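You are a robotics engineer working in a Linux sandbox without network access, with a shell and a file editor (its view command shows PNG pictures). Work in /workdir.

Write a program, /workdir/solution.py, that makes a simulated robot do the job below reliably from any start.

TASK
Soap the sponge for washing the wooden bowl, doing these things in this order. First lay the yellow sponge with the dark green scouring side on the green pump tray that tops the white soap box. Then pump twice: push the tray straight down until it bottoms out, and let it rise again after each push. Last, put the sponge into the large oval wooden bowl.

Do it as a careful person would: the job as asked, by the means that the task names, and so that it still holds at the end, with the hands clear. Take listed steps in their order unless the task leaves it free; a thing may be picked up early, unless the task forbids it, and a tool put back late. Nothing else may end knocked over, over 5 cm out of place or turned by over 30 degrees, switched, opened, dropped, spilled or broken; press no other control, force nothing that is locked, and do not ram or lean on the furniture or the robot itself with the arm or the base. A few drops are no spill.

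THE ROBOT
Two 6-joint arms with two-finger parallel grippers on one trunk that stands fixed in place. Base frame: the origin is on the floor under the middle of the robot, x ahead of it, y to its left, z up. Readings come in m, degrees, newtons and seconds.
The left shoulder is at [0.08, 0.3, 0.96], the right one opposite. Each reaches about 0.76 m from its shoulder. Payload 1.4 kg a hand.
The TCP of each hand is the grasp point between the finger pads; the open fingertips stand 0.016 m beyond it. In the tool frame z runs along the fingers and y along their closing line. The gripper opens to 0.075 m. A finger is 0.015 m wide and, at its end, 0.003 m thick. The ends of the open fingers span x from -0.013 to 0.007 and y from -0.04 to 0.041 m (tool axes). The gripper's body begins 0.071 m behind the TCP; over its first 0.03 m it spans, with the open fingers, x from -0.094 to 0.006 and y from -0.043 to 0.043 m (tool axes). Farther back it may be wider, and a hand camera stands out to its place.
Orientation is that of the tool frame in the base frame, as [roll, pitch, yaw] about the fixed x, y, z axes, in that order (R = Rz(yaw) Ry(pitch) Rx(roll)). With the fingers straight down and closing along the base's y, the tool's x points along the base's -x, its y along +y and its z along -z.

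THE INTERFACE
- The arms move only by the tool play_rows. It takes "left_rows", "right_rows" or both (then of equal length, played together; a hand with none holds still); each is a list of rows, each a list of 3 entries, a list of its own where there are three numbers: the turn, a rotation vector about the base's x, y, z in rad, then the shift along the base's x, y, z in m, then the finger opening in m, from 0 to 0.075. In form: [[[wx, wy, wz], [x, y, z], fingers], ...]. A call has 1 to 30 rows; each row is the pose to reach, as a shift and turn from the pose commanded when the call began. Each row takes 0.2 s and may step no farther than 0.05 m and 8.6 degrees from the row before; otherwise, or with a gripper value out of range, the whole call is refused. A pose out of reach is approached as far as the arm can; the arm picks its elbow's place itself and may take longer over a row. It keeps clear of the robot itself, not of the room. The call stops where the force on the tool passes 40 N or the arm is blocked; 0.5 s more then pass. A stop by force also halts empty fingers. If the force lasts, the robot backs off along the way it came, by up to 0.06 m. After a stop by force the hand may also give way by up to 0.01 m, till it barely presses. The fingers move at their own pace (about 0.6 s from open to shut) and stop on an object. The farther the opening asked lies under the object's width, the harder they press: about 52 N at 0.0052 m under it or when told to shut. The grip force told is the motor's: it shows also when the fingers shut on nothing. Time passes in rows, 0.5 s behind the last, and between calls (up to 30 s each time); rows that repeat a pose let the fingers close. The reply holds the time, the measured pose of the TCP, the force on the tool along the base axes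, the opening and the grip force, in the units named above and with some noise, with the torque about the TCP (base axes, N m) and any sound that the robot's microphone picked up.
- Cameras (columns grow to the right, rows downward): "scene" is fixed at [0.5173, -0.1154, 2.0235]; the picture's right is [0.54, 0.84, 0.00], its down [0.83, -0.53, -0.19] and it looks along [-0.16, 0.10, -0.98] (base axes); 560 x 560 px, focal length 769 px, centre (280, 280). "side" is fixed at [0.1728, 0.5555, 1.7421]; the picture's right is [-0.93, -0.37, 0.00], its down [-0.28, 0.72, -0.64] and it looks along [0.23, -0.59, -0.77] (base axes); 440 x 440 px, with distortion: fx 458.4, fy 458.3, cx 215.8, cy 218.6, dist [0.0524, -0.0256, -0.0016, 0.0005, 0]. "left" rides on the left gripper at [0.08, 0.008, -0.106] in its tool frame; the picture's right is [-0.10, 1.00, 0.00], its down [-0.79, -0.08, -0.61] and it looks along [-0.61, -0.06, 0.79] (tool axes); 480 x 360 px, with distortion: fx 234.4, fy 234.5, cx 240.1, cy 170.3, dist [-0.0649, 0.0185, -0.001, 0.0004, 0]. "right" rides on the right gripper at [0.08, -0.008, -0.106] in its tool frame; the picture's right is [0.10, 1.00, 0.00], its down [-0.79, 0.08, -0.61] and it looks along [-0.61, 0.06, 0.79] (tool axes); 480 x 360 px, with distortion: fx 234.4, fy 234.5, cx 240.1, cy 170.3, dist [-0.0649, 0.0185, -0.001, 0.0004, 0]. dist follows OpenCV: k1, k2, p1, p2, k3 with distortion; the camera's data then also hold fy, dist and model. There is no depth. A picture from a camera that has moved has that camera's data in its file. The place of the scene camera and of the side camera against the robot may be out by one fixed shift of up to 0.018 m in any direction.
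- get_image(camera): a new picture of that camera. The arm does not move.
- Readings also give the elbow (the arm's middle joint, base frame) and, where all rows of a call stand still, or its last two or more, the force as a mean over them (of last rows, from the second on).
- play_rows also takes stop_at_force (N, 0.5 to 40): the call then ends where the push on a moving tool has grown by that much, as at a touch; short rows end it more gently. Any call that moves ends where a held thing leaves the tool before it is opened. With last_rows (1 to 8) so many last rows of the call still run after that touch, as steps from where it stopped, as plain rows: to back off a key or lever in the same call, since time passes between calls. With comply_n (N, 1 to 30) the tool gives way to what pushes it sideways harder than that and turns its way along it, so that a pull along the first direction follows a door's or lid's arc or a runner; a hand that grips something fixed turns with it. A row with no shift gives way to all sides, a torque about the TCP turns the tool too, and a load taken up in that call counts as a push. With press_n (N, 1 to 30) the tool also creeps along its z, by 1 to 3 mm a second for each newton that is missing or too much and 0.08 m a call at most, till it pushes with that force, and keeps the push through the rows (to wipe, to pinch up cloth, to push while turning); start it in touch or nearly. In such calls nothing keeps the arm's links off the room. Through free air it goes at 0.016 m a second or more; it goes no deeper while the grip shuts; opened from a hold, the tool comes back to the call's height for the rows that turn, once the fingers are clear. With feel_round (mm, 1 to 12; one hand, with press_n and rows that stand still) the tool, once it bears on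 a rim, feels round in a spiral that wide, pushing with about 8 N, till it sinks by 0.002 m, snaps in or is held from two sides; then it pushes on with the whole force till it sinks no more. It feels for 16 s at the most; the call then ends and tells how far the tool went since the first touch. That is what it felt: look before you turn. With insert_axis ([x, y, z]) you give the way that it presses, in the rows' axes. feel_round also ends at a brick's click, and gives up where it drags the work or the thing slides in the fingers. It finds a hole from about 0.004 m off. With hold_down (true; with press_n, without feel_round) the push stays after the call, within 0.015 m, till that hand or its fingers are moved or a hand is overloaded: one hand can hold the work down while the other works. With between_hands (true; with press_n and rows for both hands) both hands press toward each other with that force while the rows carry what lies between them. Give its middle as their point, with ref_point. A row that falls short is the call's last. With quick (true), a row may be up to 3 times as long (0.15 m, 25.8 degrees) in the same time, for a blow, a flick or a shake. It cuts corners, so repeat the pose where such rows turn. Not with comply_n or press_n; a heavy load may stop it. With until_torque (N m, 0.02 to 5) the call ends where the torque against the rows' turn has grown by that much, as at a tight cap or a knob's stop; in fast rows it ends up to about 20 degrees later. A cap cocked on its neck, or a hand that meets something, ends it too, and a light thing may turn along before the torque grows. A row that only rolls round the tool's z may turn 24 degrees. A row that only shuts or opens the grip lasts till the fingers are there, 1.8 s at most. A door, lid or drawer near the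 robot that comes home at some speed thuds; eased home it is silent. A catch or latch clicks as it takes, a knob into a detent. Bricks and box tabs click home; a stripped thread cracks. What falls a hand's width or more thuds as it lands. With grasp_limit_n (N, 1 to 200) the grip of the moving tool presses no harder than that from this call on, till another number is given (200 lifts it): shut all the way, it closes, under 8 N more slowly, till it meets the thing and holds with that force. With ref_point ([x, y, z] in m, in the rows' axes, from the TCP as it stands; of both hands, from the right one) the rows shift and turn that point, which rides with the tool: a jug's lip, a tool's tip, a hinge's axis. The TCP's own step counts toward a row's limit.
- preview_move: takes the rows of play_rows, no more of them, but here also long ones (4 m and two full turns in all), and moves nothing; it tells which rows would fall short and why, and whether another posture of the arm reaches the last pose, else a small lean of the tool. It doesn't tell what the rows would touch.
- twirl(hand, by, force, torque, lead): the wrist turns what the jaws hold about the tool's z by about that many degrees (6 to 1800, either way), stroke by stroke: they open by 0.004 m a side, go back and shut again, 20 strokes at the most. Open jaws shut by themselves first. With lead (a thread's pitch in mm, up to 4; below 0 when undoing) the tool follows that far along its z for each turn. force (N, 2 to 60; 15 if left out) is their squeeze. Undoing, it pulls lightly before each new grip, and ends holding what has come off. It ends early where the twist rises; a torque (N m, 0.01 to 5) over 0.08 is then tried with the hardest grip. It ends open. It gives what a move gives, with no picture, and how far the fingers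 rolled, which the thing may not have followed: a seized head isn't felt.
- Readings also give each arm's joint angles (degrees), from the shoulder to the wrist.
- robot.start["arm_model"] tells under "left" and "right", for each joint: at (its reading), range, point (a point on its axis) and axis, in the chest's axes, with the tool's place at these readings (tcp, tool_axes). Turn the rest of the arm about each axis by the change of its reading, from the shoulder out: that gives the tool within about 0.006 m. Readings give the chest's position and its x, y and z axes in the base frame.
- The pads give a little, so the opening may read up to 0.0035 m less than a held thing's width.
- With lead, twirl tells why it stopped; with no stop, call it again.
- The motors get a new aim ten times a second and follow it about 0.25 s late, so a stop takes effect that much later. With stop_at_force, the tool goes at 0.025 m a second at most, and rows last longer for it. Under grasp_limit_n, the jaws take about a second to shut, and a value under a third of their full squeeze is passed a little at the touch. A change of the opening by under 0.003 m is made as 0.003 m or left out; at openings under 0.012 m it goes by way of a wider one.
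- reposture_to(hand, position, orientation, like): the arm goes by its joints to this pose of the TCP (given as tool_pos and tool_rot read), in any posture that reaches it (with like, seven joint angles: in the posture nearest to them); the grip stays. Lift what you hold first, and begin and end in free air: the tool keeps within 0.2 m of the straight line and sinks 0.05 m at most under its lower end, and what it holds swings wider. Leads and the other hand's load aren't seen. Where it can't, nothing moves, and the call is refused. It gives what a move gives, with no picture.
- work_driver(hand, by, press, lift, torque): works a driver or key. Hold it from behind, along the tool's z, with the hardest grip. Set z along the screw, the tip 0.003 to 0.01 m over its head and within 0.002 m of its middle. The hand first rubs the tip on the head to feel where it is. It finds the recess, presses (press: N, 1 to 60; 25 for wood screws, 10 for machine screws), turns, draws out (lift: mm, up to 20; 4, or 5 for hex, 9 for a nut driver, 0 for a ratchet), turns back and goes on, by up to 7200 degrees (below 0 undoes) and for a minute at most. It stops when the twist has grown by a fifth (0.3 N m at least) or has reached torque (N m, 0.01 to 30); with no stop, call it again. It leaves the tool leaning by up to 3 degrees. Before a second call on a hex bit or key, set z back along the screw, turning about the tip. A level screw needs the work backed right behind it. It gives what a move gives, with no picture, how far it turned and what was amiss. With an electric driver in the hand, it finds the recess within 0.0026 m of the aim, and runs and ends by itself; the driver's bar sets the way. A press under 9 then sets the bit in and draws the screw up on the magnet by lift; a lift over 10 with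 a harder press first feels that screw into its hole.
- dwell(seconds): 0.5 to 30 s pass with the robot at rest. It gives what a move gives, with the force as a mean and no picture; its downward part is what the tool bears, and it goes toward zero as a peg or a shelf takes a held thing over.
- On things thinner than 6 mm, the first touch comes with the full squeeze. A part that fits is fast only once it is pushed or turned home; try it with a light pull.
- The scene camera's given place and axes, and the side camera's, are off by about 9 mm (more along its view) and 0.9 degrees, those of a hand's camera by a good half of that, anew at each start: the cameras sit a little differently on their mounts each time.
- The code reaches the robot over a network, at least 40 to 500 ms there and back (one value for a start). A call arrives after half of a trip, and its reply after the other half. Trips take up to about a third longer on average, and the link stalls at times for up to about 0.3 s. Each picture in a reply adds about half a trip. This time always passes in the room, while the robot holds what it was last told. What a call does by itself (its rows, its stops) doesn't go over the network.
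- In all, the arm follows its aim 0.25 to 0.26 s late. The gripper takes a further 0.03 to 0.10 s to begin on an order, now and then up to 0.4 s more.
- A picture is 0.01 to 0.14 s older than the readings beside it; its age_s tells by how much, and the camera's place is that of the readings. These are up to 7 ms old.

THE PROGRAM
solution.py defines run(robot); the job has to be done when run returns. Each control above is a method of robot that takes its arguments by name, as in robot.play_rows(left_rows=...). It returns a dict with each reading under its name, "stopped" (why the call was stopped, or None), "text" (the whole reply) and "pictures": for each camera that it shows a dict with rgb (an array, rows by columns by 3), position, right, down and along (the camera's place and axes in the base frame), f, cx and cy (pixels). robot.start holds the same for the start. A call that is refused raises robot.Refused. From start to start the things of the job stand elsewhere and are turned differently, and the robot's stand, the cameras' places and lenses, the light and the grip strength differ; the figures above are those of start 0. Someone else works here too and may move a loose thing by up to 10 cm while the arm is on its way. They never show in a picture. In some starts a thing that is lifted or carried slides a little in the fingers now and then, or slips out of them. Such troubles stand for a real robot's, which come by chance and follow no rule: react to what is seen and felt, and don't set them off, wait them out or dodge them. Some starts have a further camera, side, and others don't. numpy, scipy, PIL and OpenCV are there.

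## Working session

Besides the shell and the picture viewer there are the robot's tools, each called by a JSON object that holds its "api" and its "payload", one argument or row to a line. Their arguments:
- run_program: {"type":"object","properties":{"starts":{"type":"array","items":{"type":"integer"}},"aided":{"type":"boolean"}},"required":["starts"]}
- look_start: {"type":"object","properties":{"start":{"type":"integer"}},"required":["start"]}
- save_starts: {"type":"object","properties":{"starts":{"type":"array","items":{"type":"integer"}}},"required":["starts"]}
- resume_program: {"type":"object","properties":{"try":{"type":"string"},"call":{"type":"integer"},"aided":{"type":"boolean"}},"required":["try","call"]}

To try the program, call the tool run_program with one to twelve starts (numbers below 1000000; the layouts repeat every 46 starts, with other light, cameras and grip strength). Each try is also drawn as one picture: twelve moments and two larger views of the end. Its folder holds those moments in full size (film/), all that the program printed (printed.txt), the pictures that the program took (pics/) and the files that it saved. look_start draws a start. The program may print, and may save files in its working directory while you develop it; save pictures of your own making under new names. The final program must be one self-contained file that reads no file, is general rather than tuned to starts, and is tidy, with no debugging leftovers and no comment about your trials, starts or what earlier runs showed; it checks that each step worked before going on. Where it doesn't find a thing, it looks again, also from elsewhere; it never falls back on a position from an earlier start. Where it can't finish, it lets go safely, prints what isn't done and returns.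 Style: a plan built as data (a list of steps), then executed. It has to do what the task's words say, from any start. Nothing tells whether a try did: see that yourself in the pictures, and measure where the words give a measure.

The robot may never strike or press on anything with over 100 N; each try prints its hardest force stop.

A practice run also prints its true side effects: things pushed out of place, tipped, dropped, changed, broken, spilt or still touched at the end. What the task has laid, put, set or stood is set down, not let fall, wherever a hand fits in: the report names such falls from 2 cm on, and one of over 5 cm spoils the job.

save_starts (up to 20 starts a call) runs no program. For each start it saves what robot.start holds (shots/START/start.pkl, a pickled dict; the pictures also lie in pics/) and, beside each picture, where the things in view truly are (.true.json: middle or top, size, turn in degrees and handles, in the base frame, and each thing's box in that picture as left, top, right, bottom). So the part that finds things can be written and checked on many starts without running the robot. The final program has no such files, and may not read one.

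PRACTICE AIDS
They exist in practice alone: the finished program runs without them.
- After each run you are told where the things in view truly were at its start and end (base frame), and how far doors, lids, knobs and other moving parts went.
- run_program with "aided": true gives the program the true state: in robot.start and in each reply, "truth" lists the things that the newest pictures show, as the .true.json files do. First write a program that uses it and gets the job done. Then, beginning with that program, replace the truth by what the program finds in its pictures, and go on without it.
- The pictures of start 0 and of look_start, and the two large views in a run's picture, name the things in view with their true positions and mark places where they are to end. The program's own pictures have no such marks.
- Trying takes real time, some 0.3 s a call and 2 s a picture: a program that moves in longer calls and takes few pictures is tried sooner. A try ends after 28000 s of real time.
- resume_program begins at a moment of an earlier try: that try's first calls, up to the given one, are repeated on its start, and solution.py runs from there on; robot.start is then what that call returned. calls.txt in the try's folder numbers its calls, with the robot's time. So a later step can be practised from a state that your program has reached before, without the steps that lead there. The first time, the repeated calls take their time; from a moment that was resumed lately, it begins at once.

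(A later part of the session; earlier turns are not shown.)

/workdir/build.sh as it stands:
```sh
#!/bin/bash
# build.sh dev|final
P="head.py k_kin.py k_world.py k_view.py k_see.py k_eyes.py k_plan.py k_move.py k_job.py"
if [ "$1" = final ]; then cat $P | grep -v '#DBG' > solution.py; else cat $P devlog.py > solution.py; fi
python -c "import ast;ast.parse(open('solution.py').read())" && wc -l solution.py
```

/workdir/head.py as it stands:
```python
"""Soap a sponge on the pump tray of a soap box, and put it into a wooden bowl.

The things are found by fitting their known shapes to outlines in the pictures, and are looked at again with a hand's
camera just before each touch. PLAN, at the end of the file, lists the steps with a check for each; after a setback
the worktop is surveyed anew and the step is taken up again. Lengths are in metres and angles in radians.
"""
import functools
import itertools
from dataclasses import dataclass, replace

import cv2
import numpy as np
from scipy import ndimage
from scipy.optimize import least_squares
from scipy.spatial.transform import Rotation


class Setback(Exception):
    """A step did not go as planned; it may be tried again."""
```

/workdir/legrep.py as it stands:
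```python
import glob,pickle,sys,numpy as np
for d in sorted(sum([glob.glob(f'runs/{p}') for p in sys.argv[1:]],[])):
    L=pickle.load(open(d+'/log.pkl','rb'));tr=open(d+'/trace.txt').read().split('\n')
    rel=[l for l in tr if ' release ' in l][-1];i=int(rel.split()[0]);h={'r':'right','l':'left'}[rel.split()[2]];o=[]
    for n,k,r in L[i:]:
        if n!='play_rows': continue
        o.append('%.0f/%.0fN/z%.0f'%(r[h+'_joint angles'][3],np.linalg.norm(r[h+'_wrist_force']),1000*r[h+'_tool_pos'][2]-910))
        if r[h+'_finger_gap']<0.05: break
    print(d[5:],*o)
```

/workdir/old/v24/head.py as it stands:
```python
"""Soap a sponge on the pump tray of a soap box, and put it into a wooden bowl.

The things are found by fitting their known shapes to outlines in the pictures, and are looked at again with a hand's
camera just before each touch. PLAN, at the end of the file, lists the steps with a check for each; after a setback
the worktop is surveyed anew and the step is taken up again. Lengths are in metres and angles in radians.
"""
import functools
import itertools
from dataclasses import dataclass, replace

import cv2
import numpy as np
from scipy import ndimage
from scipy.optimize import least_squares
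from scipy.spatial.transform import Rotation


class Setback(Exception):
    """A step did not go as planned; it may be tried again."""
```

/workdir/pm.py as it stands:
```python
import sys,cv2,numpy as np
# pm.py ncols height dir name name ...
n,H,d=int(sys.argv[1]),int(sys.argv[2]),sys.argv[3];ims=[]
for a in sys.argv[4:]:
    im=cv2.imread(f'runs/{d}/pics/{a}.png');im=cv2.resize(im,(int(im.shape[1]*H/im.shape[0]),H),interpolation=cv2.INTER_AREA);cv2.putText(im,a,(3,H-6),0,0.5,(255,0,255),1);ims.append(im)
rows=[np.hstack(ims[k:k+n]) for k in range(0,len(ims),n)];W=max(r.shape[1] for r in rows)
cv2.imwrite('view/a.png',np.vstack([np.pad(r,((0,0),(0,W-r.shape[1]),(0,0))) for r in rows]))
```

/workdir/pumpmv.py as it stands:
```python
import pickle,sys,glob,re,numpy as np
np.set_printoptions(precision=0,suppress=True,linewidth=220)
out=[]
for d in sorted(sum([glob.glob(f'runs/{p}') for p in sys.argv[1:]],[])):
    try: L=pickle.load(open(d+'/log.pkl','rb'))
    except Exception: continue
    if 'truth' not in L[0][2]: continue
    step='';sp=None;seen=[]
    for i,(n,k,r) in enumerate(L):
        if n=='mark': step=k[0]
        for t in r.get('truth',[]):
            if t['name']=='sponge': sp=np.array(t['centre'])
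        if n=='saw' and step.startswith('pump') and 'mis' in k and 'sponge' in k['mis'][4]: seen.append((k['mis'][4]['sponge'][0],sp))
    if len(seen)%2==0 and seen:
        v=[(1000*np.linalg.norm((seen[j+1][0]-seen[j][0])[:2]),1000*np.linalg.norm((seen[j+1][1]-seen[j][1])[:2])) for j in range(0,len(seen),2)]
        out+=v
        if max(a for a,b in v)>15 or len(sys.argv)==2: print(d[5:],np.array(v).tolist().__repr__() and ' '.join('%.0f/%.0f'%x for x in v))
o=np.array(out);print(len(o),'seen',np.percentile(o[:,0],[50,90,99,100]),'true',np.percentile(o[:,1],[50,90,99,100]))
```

```bash
cd /workdir; export OMP_NUM_THREADS=1; python pumpmv.py '050*'; python legrep.py '050*'; grep -v "  leg \|  off \|lateral\|before" runs/050_start102/trace.txt | cut -c1-170
```

```text
050_start102 3/2 4/4
050_start106 4/1 2/1
050_start126 6/1 6/4
050_start172 3/1 2/1
050_start80 14/1 10/0
050_start91 6/4 2/4
12 seen [ 4.  9. 14. 14.] true [1. 4. 4. 4.]
050_start102 46/4N/z73 44/8N/z80 43/7N/z80 43/3N/z116 47/8N/z143 48/4N/z140
050_start106 31/3N/z60 29/6N/z65 33/7N/z77 36/8N/z104 49/7N/z114 48/3N/z116
050_start126 37/5N/z68 32/8N/z66 33/2N/z79 32/5N/z111 40/8N/z122 41/4N/z124
050_start172 29/4N/z68 28/10N/z70 24/7N/z90 29/5N/z95 34/2N/z128 34/2N/z129
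050_start80 30/6N/z67 32/2N/z67 29/3N/z89 38/12N/z99 40/8N/z134 41/7N/z135
050_start91 40/7N/z85 37/11N/z90 40/9N/z100 44/9N/z125 52/9N/z137 52/7N/z136
== 1 #0 find the sponge, the soap box and the bowl
  9 saw box 0.85/0.78/0.70/0.69 d[ 0 -1 -1] 1° bowl 0.80/0.78/0.77/0.64 d[1 2 0] -1° sponge 0.92/0.91/0.85/0.73 d[ 1 -3  0] 0°
== 11 #8 lay the sponge on the tray
fetch left 10.3 40.0 -0.013 relay right 15.7
  14 saw sponge 0.77 d[ -6 -10   1] -1° mis z14 [-3  0 -1]
  20 saw sponge 0.90 d[-5 -9  0] -2° mis z13 [-3  0  0]
  25 glance sponge 0.90 [ 1  0 -1]
  31 gripped l g8.8 31mm true-believed [ 6  8 -3] top 20 at [ 0.517 -0.07   0.945]
  33 lifted l g8.6 31mm true-believed [ 5  8 -4] top 21 at [ 0.514 -0.067  0.977]
seat 10 0.0 7.4
  36 vantage l g8.0 31mm true-believed [ 4  2 -6] top 22 at [0.527 0.011 1.071]
  37 saw box 0.76 d[ 2 -8  1] -0° mis z17 [-1 -1 -1]
seat 10 0.0 7.8
  42 glance box 0.93 [-2 -3 -3]
  44 release l g8.6 31mm true-believed [ 0  2 -3] top 21 at [0.623 0.074 0.975]
  46 glance sponge 0.56 [-3  1 -6]
  50 glance sponge 0.55 [-3  1 -6]
  caught 0
  58 saw sponge 0.36 d[-39   7   4] -1° mis z27 [-1 -4  0]
fetch left 7.0 50.0 -0.013 relay left 16.2
  61 saw sponge 0.59 d[-10  -6   2] -3° mis z17 [-1 -1  0]
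  65 saw sponge 0.80 d[-3 -4  2] -2° mis z13 [-1 -1  0]
fetch left 7.0 50.0 -0.013 relay left 18.0
  69 saw sponge 0.83 d[-6 -5  2] -2° mis z15 [-1 -1  0]
  75 saw sponge 0.86 d[-4 -6  2] -2° mis z13 [-1 -1  0]
  78 glance sponge 0.50 [-2  3 -5]
  82 saw sponge 0.85 d[-4 -3  2] -2° mis z14 [-1 -1  0]
  86 glance sponge 0.53 [-1  2 -6]
  92 gripped l g11.6 31mm true-believed [ 4  4 -5] top 19 at [0.624 0.078 0.983]
  94 lifted l g11.2 31mm true-believed [ 4  4 -5] top 20 at [0.623 0.078 1.016]
seat 14 0.0 6.1
  96 vantage l g11.7 31mm true-believed [ 4  8 -1] top 20 at [0.565 0.099 1.048]
  97 saw box 0.84 d[-1 -8  0] -1° mis z13 [-2 -1  0]
seat 14 0.0 5.9
  101 glance box 0.77 [-1 -3 -2]
  103 release l g11.8 31mm true-believed [ 4  5 -3] top 19 at [0.619 0.076 0.984]
  105 glance sponge 0.40 [ 0  1 -3]
  109 glance sponge 0.40 [ 0  0 -3]
  caught 0
  117 saw sponge 0.84 d[-3 -9  2] -1° mis z13 [-2 -1  0]
== 119 #95 pump the first time
  121 saw sponge 0.64 d[-2 -6  2] -1° mis z16 [-1  0  0]
  push left tilt 40: 19.0 mm 8.2 N 0.008
  push left tilt 40: 20.5 mm 5.7 N 0.008
  push left tilt 40: 22.8 mm 9.3 N 0.008
  push left tilt 40: 23.9 mm 6.3 N 0.008
  push left tilt 40: 26.8 mm 8.3 N 0.008
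  135 saw sponge 0.90 d[-3 -6  2] -2° mis z18 [-1  0  0] S
== 137 #110 pump the second time
  140 saw sponge 1.00 d[-3 -7  2] -2° mis z18 [-1 -1  0] S
  push left tilt 41: 21.1 mm 4.2 N 0.008
  push left tilt 41: 22.9 mm 4.2 N 0.008
  push left tilt 41: 23.9 mm 3.5 N 0.008
  push left tilt 41: 26.0 mm 3.2 N 0.008
  push left tilt 41: 29.2 mm 6.6 N 0.008
  153 saw sponge 0.92 d[-3 -6  2] -2° mis z18 [-1 -1  1] S
== 155 #125 put the sponge into the bowl
fetch right 24.6 60.0 -0.013 relay left 20.3
  159 saw sponge 1.00 d[-4 -8  2] -2° mis z15 [-2  0  0] S
  165 saw sponge 1.00 d[-6 -7  2] -1° mis z13 [-2  0  0] S
  171 glance sponge 0.80 [1 1 0]
  177 gripped l g8.3 31mm true-believed [ 6  7 -6] top 20 at [0.617 0.079 0.974]
  179 lifted l g7.4 31mm true-believed [ 5  8 -7] top 19 at [0.61  0.083 1.005]
seat 47 10.0 11.6
  183 release l g7.7 31mm true-believed [ 7  7 -8] top 24 at [ 0.467 -0.064  0.932]
  185 glance sponge 0.97 [-1  1  1]
  189 glance sponge 0.97 [-2  0  2]
  caught 0
  197 saw sponge 1.00 d[ -6 -10   1] -2° mis z17 [-1 -1  0] S
fetch right 9.5 20.0 -0.013 relay right 16.8
  203 saw sponge 1.00 d[ 1 -6 -1] -2° mis z4 [0 1 0] S
  209 saw sponge 1.00 d[ 1 -6 -1] -1° mis z3 [0 1 0] S
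  213 glance sponge 0.97 [0 0 1]
  220 gripped r g11.0 34mm true-believed [ 0  5 -2] top 18 at [ 0.466 -0.064  0.937]
  222 lifted r g10.6 34mm true-believed [-1  4 -2] top 18 at [ 0.465 -0.065  0.964]
  225 vantage r g10.8 34mm true-believed [ 3  4 -1] top 49 at [ 0.464 -0.156  1.089]
  228 saw bowl 0.78/0.64/0.63 d[-3 -2 -1] -1° mis z5 [1 3 0] S
bowl [8.2] drop 17 [ 6. 52. 44. 28.  3.  4.] [ 0.711 -0.236  0.968] [-0.981 -0.009  0.195]
  233 saw bowl 0.66/0.61 d[-2 -2  0] -2° S
  237 saw bowl 0.60/0.57 d[-2 -3  0] -1° S
  242 saw bowl 0.54/0.53 d[-2 -2  0] -1° S
  244 release r g10.6 34mm true-believed [ 2 -1  6] top 50 at [ 0.713 -0.237  0.971]
  left [-0.034 -0.002  0.061] 0.0324 0.0
  in bowl right 60.4
== 255 #211 take the hands clear
Done: the sponge is soaped and lies in the bowl.
```

```bash
cd /workdir && ./build.sh final && awk 'length>120' solution.py; grep -n "link.robot\.\|DBG\|truth\|open(" solution.py; mkdir -p old/v25 && cp head.py k_*.py devlog.py solution.py old/v25/ && python -m pyflakes solution.py 2>/dev/null; diff old/v24/k_job.py k_job.py
```

```text
1738 solution.py
291c291
<         tool = tool.shifted(room.sponge.pos - expected.pos)
---
>         tool = Pose(tool.pos + room.sponge.pos - expected.pos, arm.tool.rot)
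334,335c334,335
<             for share in (0.0, 0.25, 0.55, 1.0):
<                 arm.move(tool.shifted(0.01 * UP + share * away), 0.005)
---
>             for share, rise in ((0.0, 0.01), (0.25, 0.01), (0.55, 0.01), (1.0, 0.0)):
>                 arm.line(tool.shifted(share * away + rise * UP), 0.008)
350,351c350,351
<         arm = self.carrier or self.fetch(self.bowl_goal())
<         for look in range(3):
---
>         arm, seen_at = self.carrier or self.fetch(self.bowl_goal()), np.inf
>         for _ in range(3):
356c356,357
<             confirmed = self.eyes.close_up("bowl", arm.hand, *self.eyes.fixed) < 0.025 and look > 0
---
>             self.eyes.close_up("bowl", arm.hand, *self.eyes.fixed)
>             confirmed, seen_at = np.linalg.norm(room.bowl.pos - seen_at) < 0.025, room.bowl.pos
```

{"api": "run_program", "payload": {
  "starts": [312,313,314,315,316,317,318,319,320,321,322,323]
}}

```text
start 312: the program ran to its end; ended at 320 s after 168 calls; force stops 0; side effects: none; picture: runs/051_start312/film.png
truly, at the start (base frame, m): sponge middle [0.536, 0.146, 0.926]; washing-up soap caddy middle [0.654, 0.199, 0.93], turned 94.0 degrees; soap caddy tray middle [0.654, 0.199, 0.954], slid to -0.0 (shut 0.0, open 0.008); wooden dough bowl middle [0.687, -0.08, 0.962], turned 163.0 degrees; sink cupboard right door middle [0.509, 0.451, 0.512], turned to 0.0 degrees (shut 0.0, open 105.0)
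truly, at the end (base frame, m): sponge middle [0.646, -0.082, 0.944]; washing-up soap caddy middle [0.654, 0.199, 0.93], turned 94.0 degrees; soap caddy tray middle [0.654, 0.199, 0.954], slid to -0.0 (shut 0.0, open 0.008); wooden dough bowl middle [0.686, -0.08, 0.962], turned 163.0 degrees
truly, parts that move: soap caddy tray slides from 0 (shut) to 8 (open) mm: -0 at the start, -0 to 8 on the way, -0 at the end; sink cupboard right door turns from 0 (shut) to 105 (open) degrees: 0 at the start, 0 to 0 on the way, 0 at the end; linen top drawer slides from 0 (shut) to 430 (open) mm: 0 at the start, 0 to 0 on the way, 0 at the end; kitchen tap lever turns from 0 (shut) to 48 (open) degrees: -0 at the start, -0 to -0 on the way, -0 at the end
Done: the sponge is soaped and lies in the bowl.

start 313: the program ran to its end; ended at 313 s after 157 calls; force stops 0; side effects: none; picture: runs/051_start313/film.png
truly, at the start (base frame, m): sponge middle [0.363, 0.15, 0.926]; washing-up soap caddy middle [0.525, 0.213, 0.93], turned -156.0 degrees; soap caddy tray middle [0.525, 0.213, 0.954], slid to -0.0 (shut 0.0, open 0.008); wooden dough bowl middle [0.701, -0.078, 0.962], turned -126.0 degrees; fridge door middle [0.369, -0.567, 1.456], turned to 0.0 degrees (shut 0.0, open 105.0)
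truly, at the end (base frame, m): sponge middle [0.658, -0.092, 0.969]; washing-up soap caddy middle [0.525, 0.213, 0.93], turned -156.0 degrees; soap caddy tray middle [0.525, 0.213, 0.954], slid to -0.0 (shut 0.0, open 0.008); wooden dough bowl middle [0.701, -0.078, 0.962], turned -126.0 degrees
truly, parts that move: soap caddy tray slides from 0 (shut) to 8 (open) mm: -0 at the start, -0 to 8 on the way, -0 at the end; fridge door turns from 0 (shut) to 105 (open) degrees: 0 at the start, 0 to 0 on the way, 0 at the end; linen top drawer slides from 0 (shut) to 430 (open) mm: 0 at the start, 0 to 0 on the way, 0 at the end; kitchen tap lever turns from 0 (shut) to 48 (open) degrees: -0 at the start, -0 to -0 on the way, -0 at the end; splashback socket switch turns from -7 (shut) to 7 (open) degrees: -7 at the start, -7 to -7 on the way, -7 at the end; second splashback socket switch turns from -7 (shut) to 7 (open) degrees: 7 at the start, 7 to 7 on the way, 7 at the end
put the sponge into the bowl: the sponge slipped out of the hand
Done: the sponge is soaped and lies in the bowl.

start 314: the program ran to its end; ended at 335 s after 181 calls; force stops 0; side effects: sponge was let fall 2 cm into its place; picture: runs/051_start314/film.png
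truly, at the start (base frame, m): sponge middle [0.492, 0.057, 0.926]; washing-up soap caddy middle [0.662, 0.173, 0.93], turned 28.0 degrees; soap caddy tray middle [0.662, 0.173, 0.954], slid to -0.0 (shut 0.0, open 0.008); wooden dough bowl middle [0.745, -0.105, 0.962], turned -100.0 degrees; linen top drawer middle [0.603, -0.006, 0.755], slid to 0.0 (shut 0.0, open 0.43); sink cupboard right door middle [0.409, 0.451, 0.512], turned to 0.0 degrees (shut 0.0, open 105.0)
truly, at the end (base frame, m): sponge middle [0.771, -0.133, 0.947]; washing-up soap caddy middle [0.662, 0.173, 0.93], turned 28.0 degrees; soap caddy tray middle [0.662, 0.173, 0.954], slid to -0.0 (shut 0.0, open 0.008); wooden dough bowl middle [0.745, -0.105, 0.962], turned -100.0 degrees
truly, parts that move: soap caddy tray slides from 0 (shut) to 8 (open) mm: -0 at the start, -0 to 8 on the way, -0 at the end; linen top drawer slides from 0 (shut) to 430 (open) mm: 0 at the start, 0 to 0 on the way, 0 at the end; sink cupboard right door turns from 0 (shut) to 105 (open) degrees: 0 at the start, 0 to 0 on the way, 0 at the end; linen middle drawer slides from 0 (shut) to 430 (open) mm: 0 at the start, 0 to 0 on the way, 0 at the end; splashback socket switch turns from -7 (shut) to 7 (open) degrees: -7 at the start, -7 to -7 on the way, -7 at the end; kitchen tap lever turns from 0 (shut) to 48 (open) degrees: -0 at the start, -0 to -0 on the way, -0 at the end; second splashback socket switch turns from -7 (shut) to 7 (open) degrees: 7 at the start, 7 to 7 on the way, 7 at the end
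Done: the sponge is soaped and lies in the bowl.

start 315: the program ran to its end; ended at 316 s after 155 calls; force stops 0; side effects: none; picture: runs/051_start315/film.png
truly, at the start (base frame, m): sponge middle [0.449, -0.02, 0.926]; washing-up soap caddy middle [0.514, 0.155, 0.932], turned -47.0 degrees; soap caddy tray middle [0.514, 0.154, 0.955], slid to -0.0 (shut 0.0, open 0.008); wooden dough bowl middle [0.593, -0.25, 0.962], turned -4.0 degrees; linen top drawer middle [0.603, -0.106, 0.755], slid to 0.0 (shut 0.0, open 0.43); sink cupboard right door middle [0.409, 0.351, 0.512], turned to 0.0 degrees (shut 0.0, open 105.0)
truly, at the end (base frame, m): sponge middle [0.61, -0.26, 0.938]; washing-up soap caddy middle [0.515, 0.154, 0.932], turned -47.0 degrees; soap caddy tray middle [0.515, 0.154, 0.955], slid to -0.0 (shut 0.0, open 0.008); wooden dough bowl middle [0.593, -0.25, 0.962], turned -4.0 degrees
truly, parts that move: soap caddy tray slides from 0 (shut) to 8 (open) mm: -0 at the start, -0 to 8 on the way, -0 at the end; linen top drawer slides from 0 (shut) to 430 (open) mm: 0 at the start, 0 to 0 on the way, 0 at the end; sink cupboard right door turns from 0 (shut) to 105 (open) degrees: 0 at the start, 0 to 0 on the way, 0 at the end; kitchen tap lever turns from 0 (shut) to 48 (open) degrees: -0 at the start, -0 to -0 on the way, -0 at the end; splashback socket switch turns from -7 (shut) to 7 (open) degrees: -7 at the start, -7 to -7 on the way, -7 at the end
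Done: the sponge is soaped and lies in the bowl.

start 316: the program ran to its end; ended at 303 s after 144 calls; force stops 0; side effects: none; picture: runs/051_start316/film.png
truly, at the start (base frame, m): sponge middle [0.396, 0.12, 0.926]; washing-up soap caddy middle [0.565, 0.134, 0.93], turned 165.0 degrees; soap caddy tray middle [0.565, 0.134, 0.954], slid to -0.0 (shut 0.0, open 0.008); wooden dough bowl middle [0.793, -0.171, 0.962], turned 77.0 degrees; linen top drawer middle [0.553, -0.056, 0.755], slid to 0.0 (shut 0.0, open 0.43)
truly, at the end (base frame, m): sponge middle [0.78, -0.201, 0.969]; washing-up soap caddy middle [0.565, 0.134, 0.93], turned 165.0 degrees; soap caddy tray middle [0.565, 0.134, 0.954], slid to -0.0 (shut 0.0, open 0.008); wooden dough bowl middle [0.793, -0.171, 0.962], turned 77.0 degrees
truly, parts that move: soap caddy tray slides from 0 (shut) to 8 (open) mm: -0 at the start, -0 to 8 on the way, -0 at the end; linen top drawer slides from 0 (shut) to 430 (open) mm: 0 at the start, 0 to 0 on the way, 0 at the end; kitchen tap lever turns from 0 (shut) to 48 (open) degrees: -0 at the start, -0 to -0 on the way, -0 at the end; splashback socket switch turns from -7 (shut) to 7 (open) degrees: -7 at the start, -7 to -7 on the way, -7 at the end; second splashback socket switch turns from -7 (shut) to 7 (open) degrees: 7 at the start, 7 to 7 on the way, 7 at the end; linen middle drawer slides from 0 (shut) to 430 (open) mm: 0 at the start, 0 to 0 on the way, 0 at the end
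Done: the sponge is soaped and lies in the bowl.

start 317: the program ran to its end; ended at 198 s after 109 calls; force stops 0; side effects: sponge was let fall 3 cm into its place; picture: runs/051_start317/film.png
truly, at the start (base frame, m): sponge middle [0.489, -0.026, 0.926]; washing-up soap caddy middle [0.468, 0.165, 0.93], turned 151.0 degrees; soap caddy tray middle [0.468, 0.165, 0.954], slid to -0.0 (shut 0.0, open 0.008); wooden dough bowl middle [0.789, -0.145, 0.962], turned 165.0 degrees; linen top drawer middle [0.603, -0.106, 0.755], slid to 0.0 (shut 0.0, open 0.43); sink cupboard right door middle [0.409, 0.351, 0.512], turned to 0.0 degrees (shut 0.0, open 105.0)
truly, at the end (base frame, m): sponge middle [0.695, -0.119, 0.971]; washing-up soap caddy middle [0.468, 0.165, 0.93], turned 151.0 degrees; soap caddy tray middle [0.468, 0.165, 0.954], slid to -0.0 (shut 0.0, open 0.008); wooden dough bowl middle [0.789, -0.145, 0.962], turned 165.0 degrees
truly, parts that move: soap caddy tray slides from 0 (shut) to 8 (open) mm: -0 at the start, -0 to 8 on the way, -0 at the end; linen top drawer slides from 0 (shut) to 430 (open) mm: 0 at the start, 0 to 0 on the way, 0 at the end; sink cupboard right door turns from 0 (shut) to 105 (open) degrees: 0 at the start, 0 to 0 on the way, 0 at the end; linen middle drawer slides from 0 (shut) to 430 (open) mm: 0 at the start, 0 to 0 on the way, 0 at the end; second splashback socket switch turns from -7 (shut) to 7 (open) degrees: 7 at the start, 7 to 7 on the way, 7 at the end; splashback socket switch turns from -7 (shut) to 7 (open) degrees: -7 at the start, -7 to -7 on the way, -7 at the end
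Done: the sponge is soaped and lies in the bowl.

start 318: the program ran to its end; ended at 235 s after 127 calls; force stops 0; side effects: none; picture: runs/051_start318/film.png
truly, at the start (base frame, m): sponge middle [0.398, -0.109, 0.926]; washing-up soap caddy middle [0.51, 0.087, 0.93], turned -178.0 degrees; soap caddy tray middle [0.51, 0.087, 0.954], slid to -0.0 (shut 0.0, open 0.008); wooden dough bowl middle [0.709, -0.185, 0.962], turned 167.0 degrees; linen top drawer middle [0.553, -0.156, 0.755], slid to 0.0 (shut 0.0, open 0.43)
truly, at the end (base frame, m): sponge middle [0.642, -0.181, 0.948]; washing-up soap caddy middle [0.51, 0.087, 0.93], turned -178.0 degrees; soap caddy tray middle [0.51, 0.087, 0.954], slid to -0.0 (shut 0.0, open 0.008); wooden dough bowl middle [0.709, -0.185, 0.962], turned 167.0 degrees
truly, parts that move: soap caddy tray slides from 0 (shut) to 8 (open) mm: -0 at the start, -0 to 8 on the way, -0 at the end; linen top drawer slides from 0 (shut) to 430 (open) mm: 0 at the start, 0 to 0 on the way, 0 at the end; linen middle drawer slides from 0 (shut) to 430 (open) mm: 0 at the start, 0 to 0 on the way, 0 at the end; kitchen tap lever turns from 0 (shut) to 48 (open) degrees: -0 at the start, -0 to -0 on the way, -0 at the end; second splashback socket switch turns from -7 (shut) to 7 (open) degrees: 7 at the start, 7 to 7 on the way, 7 at the end; splashback socket switch turns from -7 (shut) to 7 (open) degrees: -7 at the start, -7 to -7 on the way, -7 at the end
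Done: the sponge is soaped and lies in the bowl.

start 319: the program ran to its end; ended at 224 s after 118 calls; force stops 0; side effects: none; picture: runs/051_start319/film.png
truly, at the start (base frame, m): sponge middle [0.451, -0.048, 0.926]; washing-up soap caddy middle [0.528, 0.143, 0.93], turned -138.0 degrees; soap caddy tray middle [0.528, 0.143, 0.954], slid to -0.0 (shut 0.0, open 0.008); wooden dough bowl middle [0.567, -0.275, 0.962], turned 165.0 degrees
truly, at the end (base frame, m): sponge middle [0.506, -0.271, 0.947]; washing-up soap caddy middle [0.528, 0.142, 0.93], turned -138.0 degrees; soap caddy tray middle [0.528, 0.142, 0.954], slid to -0.0 (shut 0.0, open 0.008); wooden dough bowl middle [0.567, -0.275, 0.962], turned 165.0 degrees
truly, parts that move: soap caddy tray slides from 0 (shut) to 8 (open) mm: -0 at the start, -0 to 8 on the way, -0 at the end; linen top drawer slides from 0 (shut) to 430 (open) mm: 0 at the start, 0 to 0 on the way, 0 at the end; linen middle drawer slides from 0 (shut) to 430 (open) mm: 0 at the start, 0 to 0 on the way, 0 at the end; kitchen tap lever turns from 0 (shut) to 48 (open) degrees: -0 at the start, -0 to -0 on the way, -0 at the end
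Done: the sponge is soaped and lies in the bowl.

start 320: the program ran to its end; ended at 196 s after 112 calls; force stops 0; side effects: none; picture: runs/051_start320/film.png
truly, at the start (base frame, m): sponge middle [0.4, -0.074, 0.926]; washing-up soap caddy middle [0.475, 0.052, 0.93], turned -172.0 degrees; soap caddy tray middle [0.475, 0.052, 0.954], slid to -0.0 (shut 0.0, open 0.008); wooden dough bowl middle [0.786, -0.313, 0.962], turned -154.0 degrees; linen top drawer middle [0.553, -0.156, 0.755], slid to 0.0 (shut 0.0, open 0.43); sink cupboard right door middle [0.359, 0.301, 0.512], turned to 0.0 degrees (shut 0.0, open 105.0); terracotta bowl middle [0.866, 0.06, 0.953], turned -90.0 degrees
truly, at the end (base frame, m): sponge middle [0.74, -0.339, 0.969]; washing-up soap caddy middle [0.475, 0.052, 0.93], turned -172.0 degrees; soap caddy tray middle [0.475, 0.052, 0.954], slid to -0.0 (shut 0.0, open 0.008); wooden dough bowl middle [0.786, -0.313, 0.962], turned -154.0 degrees
truly, parts that move: soap caddy tray slides from 0 (shut) to 8 (open) mm: -0 at the start, -0 to 8 on the way, -0 at the end; linen top drawer slides from 0 (shut) to 430 (open) mm: 0 at the start, 0 to 0 on the way, 0 at the end; sink cupboard right door turns from 0 (shut) to 105 (open) degrees: 0 at the start, 0 to 0 on the way, 0 at the end; kitchen tap lever turns from 0 (shut) to 48 (open) degrees: -0 at the start, -0 to -0 on the way, -0 at the end; second splashback socket switch turns from -7 (shut) to 7 (open) degrees: 7 at the start, 7 to 7 on the way, 7 at the end; splashback socket switch turns from -7 (shut) to 7 (open) degrees: -7 at the start, -7 to -7 on the way, -7 at the end
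Done: the sponge is soaped and lies in the bowl.

start 321: the program ran to its end; ended at 274 s after 153 calls; force stops 0; side effects: none; picture: runs/051_start321/film.png
truly, at the start (base frame, m): sponge middle [0.44, 0.007, 0.926]; washing-up soap caddy middle [0.588, 0.029, 0.93], turned -91.0 degrees; soap caddy tray middle [0.588, 0.029, 0.954], slid to -0.0 (shut 0.0, open 0.008); wooden dough bowl middle [0.746, -0.283, 0.962], turned -89.0 degrees; linen top drawer middle [0.603, -0.206, 0.755], slid to 0.0 (shut 0.0, open 0.43); sink cupboard right door middle [0.409, 0.251, 0.512], turned to 0.0 degrees (shut 0.0, open 105.0)
truly, at the end (base frame, m): sponge middle [0.72, -0.283, 0.969]; washing-up soap caddy middle [0.588, 0.029, 0.93], turned -91.0 degrees; soap caddy tray middle [0.588, 0.029, 0.954], slid to -0.0 (shut 0.0, open 0.008); wooden dough bowl middle [0.746, -0.283, 0.962], turned -89.0 degrees
truly, parts that move: soap caddy tray slides from 0 (shut) to 8 (open) mm: -0 at the start, -0 to 8 on the way, -0 at the end; linen top drawer slides from 0 (shut) to 430 (open) mm: 0 at the start, 0 to 0 on the way, 0 at the end; sink cupboard right door turns from 0 (shut) to 105 (open) degrees: 0 at the start, 0 to 0 on the way, 0 at the end; kitchen tap lever turns from 0 (shut) to 48 (open) degrees: -0 at the start, -0 to -0 on the way, -0 at the end; splashback socket switch turns from -7 (shut) to 7 (open) degrees: -7 at the start, -7 to -7 on the way, -7 at the end; second splashback socket switch turns from -7 (shut) to 7 (open) degrees: 7 at the start, 7 to 7 on the way, 7 at the end
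Done: the sponge is soaped and lies in the bowl.

start 322: the program ran to its end; ended at 223 s after 107 calls; force stops 0; side effects: none; picture: runs/051_start322/film.png
truly, at the start (base frame, m): sponge middle [0.41, -0.054, 0.926]; washing-up soap caddy middle [0.418, 0.106, 0.93], turned -104.0 degrees; soap caddy tray middle [0.418, 0.106, 0.954], slid to -0.0 (shut 0.0, open 0.008); wooden dough bowl middle [0.746, -0.178, 0.962], turned -3.0 degrees; linen top drawer middle [0.603, -0.106, 0.755], slid to 0.0 (shut 0.0, open 0.43); sink cupboard right door middle [0.409, 0.351, 0.512], turned to 0.0 degrees (shut 0.0, open 105.0)
truly, at the end (base frame, m): sponge middle [0.7, -0.148, 0.952]; washing-up soap caddy middle [0.418, 0.106, 0.93], turned -104.0 degrees; soap caddy tray middle [0.418, 0.106, 0.954], slid to -0.0 (shut 0.0, open 0.008); wooden dough bowl middle [0.745, -0.178, 0.962], turned -3.0 degrees
truly, parts that move: soap caddy tray slides from 0 (shut) to 8 (open) mm: -0 at the start, -0 to 8 on the way, -0 at the end; linen top drawer slides from 0 (shut) to 430 (open) mm: 0 at the start, 0 to 0 on the way, 0 at the end; sink cupboard right door turns from 0 (shut) to 105 (open) degrees: 0 at the start, 0 to 0 on the way, 0 at the end; splashback socket switch turns from -7 (shut) to 7 (open) degrees: -7 at the start, -7 to -7 on the way, -7 at the end; second splashback socket switch turns from -7 (shut) to 7 (open) degrees: 7 at the start, 7 to 7 on the way, 7 at the end
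Done: the sponge is soaped and lies in the bowl.

start 323: the program ran to its end; ended at 273 s after 136 calls; force stops 0; side effects: none; picture: runs/051_start323/film.png
truly, at the start (base frame, m): sponge middle [0.461, -0.047, 0.926]; washing-up soap caddy middle [0.544, 0.152, 0.93], turned -24.0 degrees; soap caddy tray middle [0.544, 0.152, 0.954], slid to -0.0 (shut 0.0, open 0.008); wooden dough bowl middle [0.753, -0.177, 0.962], turned 167.0 degrees; linen top drawer middle [0.603, -0.106, 0.755], slid to 0.0 (shut 0.0, open 0.43); sink cupboard right door middle [0.409, 0.351, 0.512], turned to 0.0 degrees (shut 0.0, open 105.0)
truly, at the end (base frame, m): sponge middle [0.705, -0.18, 0.971]; washing-up soap caddy middle [0.544, 0.152, 0.93], turned -24.0 degrees; soap caddy tray middle [0.544, 0.152, 0.954], slid to -0.0 (shut 0.0, open 0.008); wooden dough bowl middle [0.753, -0.177, 0.962], turned 167.0 degrees
truly, parts that move: soap caddy tray slides from 0 (shut) to 8 (open) mm: -0 at the start, -0 to 8 on the way, -0 at the end; linen top drawer slides from 0 (shut) to 430 (open) mm: 0 at the start, 0 to 0 on the way, 0 at the end; sink cupboard right door turns from 0 (shut) to 105 (open) degrees: 0 at the start, 0 to 0 on the way, 0 at the end; linen middle drawer slides from 0 (shut) to 430 (open) mm: 0 at the start, 0 to 0 on the way, 0 at the end; kitchen tap lever turns from 0 (shut) to 48 (open) degrees: -0 at the start, -0 to -0 on the way, -0 at the end; second splashback socket switch turns from -7 (shut) to 7 (open) degrees: 7 at the start, 7 to 7 on the way, 7 at the end; splashback socket switch turns from -7 (shut) to 7 (open) degrees: -7 at the start, -7 to -7 on the way, -7 at the end
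Done: the sponge is soaped and lies in the bowl.
```

```bash
cd /workdir && export OMP_NUM_THREADS=1; python ends.py 051; python strokes.py '051*'; cat strokes.py; cat ends.py
```

```text
051_start312 6 057_l 072_l 075_l 092_l 096_l 113_l
051_start313 4 046_l 056_l 059_l 070_l
051_start314 4 098_l 111_l 114_l 126_l
051_start315 4 066_l 076_l 080_l 091_l
051_start316 4 049_l 062_l 066_l 080_l
051_start317 4 058_l 067_l 070_l 079_l
051_start318 4 056_l 072_l 075_l 086_l
051_start319 4 062_l 078_l 081_l 093_l
051_start320 4 054_l 067_l 070_l 082_l
051_start321 4 065_l 081_l 084_l 098_l
051_start322 4 054_l 064_l 068_l 081_l
051_start323 4 055_l 065_l 068_l 080_l
# counts, in unaided tries, the hand pictures taken with shut fingers (two belong to each stroke)
import glob,sys,cv2,numpy as np,pickle,os
def feat(rgb,hand):
    im=np.asarray(rgb,np.float32)
    if hand=='right': im=im[:,::-1]
    g=np.log(cv2.resize(im[120:330,60:420].max(2),(45,26),interpolation=cv2.INTER_AREA)+8);g-=g[-6:,15:30].mean()
    return np.append(np.clip(g,-0.5,1.0).ravel(),1)
if not os.path.exists('shutw.npy'):
    X=[];Y=[]
    for d in sorted(glob.glob('runs/03[456]*')+glob.glob('runs/04[0234]*')):
        L=pickle.load(open(d+'/log.pkl','rb'));st=L[0][2]
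        for n,k,r in L:
            if n=='play_rows': st=r
            if n=='get_image' and k['camera'] in('left','right'):
                X.append(feat(r['pictures'][k['camera']]['rgb'],k['camera']));Y.append(st[k['camera']+'_finger_gap']<0.008)
    X=np.array(X);Y=np.array(Y)*2.-1;fit=lambda X,Y:np.linalg.solve(X.T@X+20*np.eye(X.shape[1]),X.T@Y)
    h=len(X)//2;p=X[h:]@fit(X[:h],Y[:h]);print(len(X),'held-out errors',(np.sign(p)!=Y[h:]).sum(),p[Y[h:]>0].min(),p[Y[h:]<0].max())
    np.save('shutw.npy',fit(X,Y))
w=np.load('shutw.npy')
for d in sorted(sum([glob.glob(f'runs/{p}') for p in sys.argv[1:]],[])):
    o=[]
    for f in sorted(glob.glob(d+'/pics/*_left.png')+glob.glob(d+'/pics/*_right.png')):
        if feat(cv2.imread(f)[...,::-1],f[:-4].split('_')[-1])@w>0: o.append(f.split('/')[-1][:5])
    print(d[5:],len(o),*o)
import sys,glob,cv2,numpy as np
ims=[]
for d in sorted(glob.glob(f'runs/{sys.argv[1]}_*')):
    im=cv2.imread(d+'/film.png')[600:1000]
    a=im[:,120:520];b=im[:,693:1227]
    t=np.hstack([cv2.resize(a,(240,240),interpolation=cv2.INTER_AREA)])
    f=cv2.imread(sorted(glob.glob(d+'/film/*.png'))[-1]);w=f.shape[1];h=f.shape[0];f=f[:,(w-h)//2:(w+h)//2];t=cv2.resize(f,(260,260),interpolation=cv2.INTER_AREA)
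    cv2.putText(t,d[5:],(3,254),0,0.5,(255,0,255),1);ims.append(t)
rows=[np.hstack(ims[k:k+4]) for k in range(0,len(ims),4)];W=max(r.shape[1] for r in rows)
cv2.imwrite('view/a.png',np.vstack([np.pad(r,((0,0),(0,W-r.shape[1]),(0,0))) for r in rows]))
```

View /workdir/view/a.png

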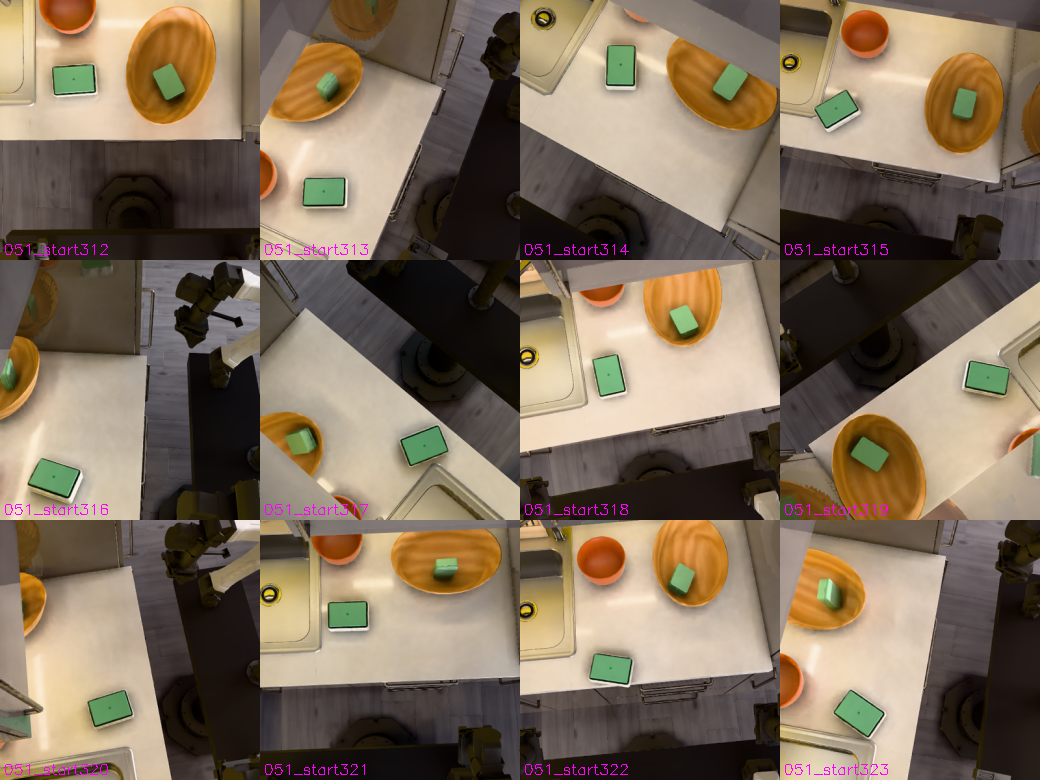

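```bash
cd /workdir && ls runs/051_start312/pics/*.png | xargs -n1 basename | tr '\n' ' '; python pm.py 3 300 051_start312 057_left 072_left 075_left 092_left 096_left 113_left; sed -n 55,116p runs/051_start312/calls.txt | tr '\n' ';'
```

```text
000_left.png 000_right.png 000_scene.png 000_side.png 007_scene.png 008_side.png 009_left.png 010_right.png 016_left.png 022_left.png 025_left.png 036_left.png 040_left.png 042_left.png 046_left.png 053_left.png 054_left.png 057_left.png 072_left.png 075_left.png 092_left.png 096_left.png 113_left.png 117_left.png 122_left.png 124_left.png 138_left.png 141_left.png 148_left.png 149_left.png 154_right.png 156_right.png 158_right.png 168_right.png 169_scene.png 170_side.png 173_scene.png 174_side.png 176_scene.png 177_side.png 181_scene.png 182_side.png 194_right.png 55 113.2 s play_rows;56 114.5 s play_rows;57 114.7 s get_image;58 121.0 s play_rows;59 121.2 s get_image;60 124.5 s play_rows;61 125.8 s play_rows;62 126.8 s play_rows;63 127.7 s play_rows;64 129.1 s play_rows;65 131.6 s play_rows;66 133.6 s play_rows;67 135.5 s play_rows;68 137.5 s play_rows;69 139.4 s play_rows;70 142.0 s play_rows;71 143.3 s play_rows;72 144.7 s play_rows;73 145.0 s get_image;74 151.4 s play_rows;75 152.5 s play_rows;76 152.7 s get_image;77 155.0 s play_rows;78 156.1 s play_rows;79 157.3 s play_rows;80 158.4 s play_rows;81 159.8 s play_rows;82 162.1 s play_rows;83 164.1 s play_rows;84 166.0 s play_rows;85 167.9 s play_rows;86 169.9 s play_rows;87 171.8 s play_rows;88 174.6 s play_rows;89 175.7 s play_rows;90 177.1 s play_rows;91 177.3 s get_image;92 187.6 s play_rows;93 188.7 s play_rows;94 189.0 s get_image;95 191.0 s play_rows;96 192.2 s play_rows;97 193.1 s play_rows;98 194.0 s play_rows;99 194.2 s get_image;100 196.1 s play_rows;101 196.4 s get_image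;102 198.1 s play_rows;103 199.1 s play_rows;104 200.0 s play_rows;105 200.9 s play_rows;106 202.9 s play_rows;107 204.0 s play_rows;108 205.6 s play_rows;109 207.2 s play_rows;110 212.2 s play_rows;111 214.2 s play_rows;112 216.3 s play_rows;113 216.5 s get_image;114 217.8 s play_rows;115 219.1 s play_rows;116 219.4 s get_image;
```

View /workdir/view/a.png

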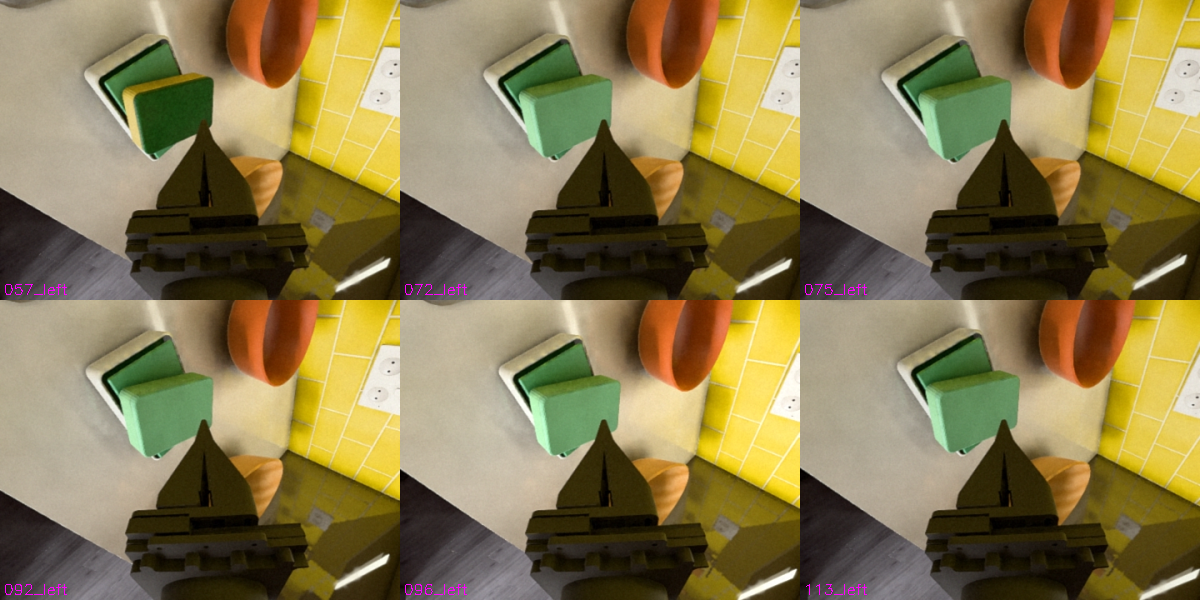

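```bash
cd /workdir && wc -l runs/051_start312/calls.txt; head -3 runs/051_start312/calls.txt; grep get_image runs/051_start312/calls.txt | awk '{printf "%s ",$1}'; echo; ls runs/051_start312/pics/*.png | wc -l; ls -la --time-style=full-iso runs/051_start312/pics/ | awk '{print $7,$9}' | grep png | sed -n '1p;10p;20p;30p;44p'; cat runs/051_start312/pics/096_left.json; echo; for s in 313 319; do grep get_image runs/051_start$s/calls.txt | awk '{printf "%s ",$1}'; echo;  ls runs/051_start$s/pics/*.png | xargs -n1 basename | cut -c1-5 | tr '\n' ' '; echo; done
```

```text
168 runs/051_start312/calls.txt
1 1.6 s play_rows
2 6.2 s play_rows
3 7.9 s play_rows
5 6 7 8 12 17 19 28 31 33 36 42 43 45 57 59 73 76 91 94 99 101 113 116 122 123 127 129 131 140 141 142 145 146 148 149 153 154 165 
43
00:00:00.000000000 000_left.png
00:00:00.000000000 022_left.png
00:00:00.000000000 075_left.png
00:00:00.000000000 149_left.png
{"position": [0.5824, 0.3079, 1.1377], "right": [0.7432, -0.215, 0.6337], "down": [-0.563, -0.7127, 0.4185], "along": [0.3617, -0.6678, -0.6507], "f": 234.4, "cx": 240.1, "cy": 170.3, "fy": 234.5, "dist": [-0.0649, 0.0185, -0.001, 0.0004, 0], "model": "radial", "age_s": 0.062}
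4 5 6 7 10 12 14 21 24 26 29 35 36 38 46 48 57 59 64 66 76 79 85 86 91 96 99 112 113 114 115 119 122 125 132 133 134 137 138 140 141 144 145 155 
000_l 000_r 000_s 000_s 005_s 006_s 007_l 008_r 012_l 015_l 017_l 026_l 029_l 032_l 035_l 042_l 043_l 046_l 056_l 059_l 070_l 073_l 078_l 081_l 093_l 096_l 103_l 104_l 111_r 116_r 119_r 134_s 135_s 136_l 137_r 142_r 145_r 149_r 157_r 158_s 159_s 162_s 163_s 165_s 166_s 169_s 170_s 181_r 
5 6 7 8 12 17 19 27 30 33 37 40 46 47 49 62 64 74 77 81 83 93 94 95 97 98 100 101 105 106 116 
000_l 000_r 000_s 000_s 007_s 008_s 009_l 010_r 016_l 022_l 024_l 035_l 038_l 042_l 047_l 051_l 058_l 059_l 062_l 078_l 081_l 093_l 097_r 102_r 104_r 116_r 117_s 118_s 120_s 121_s 123_s 124_s 128_s 129_s 140_r 
```

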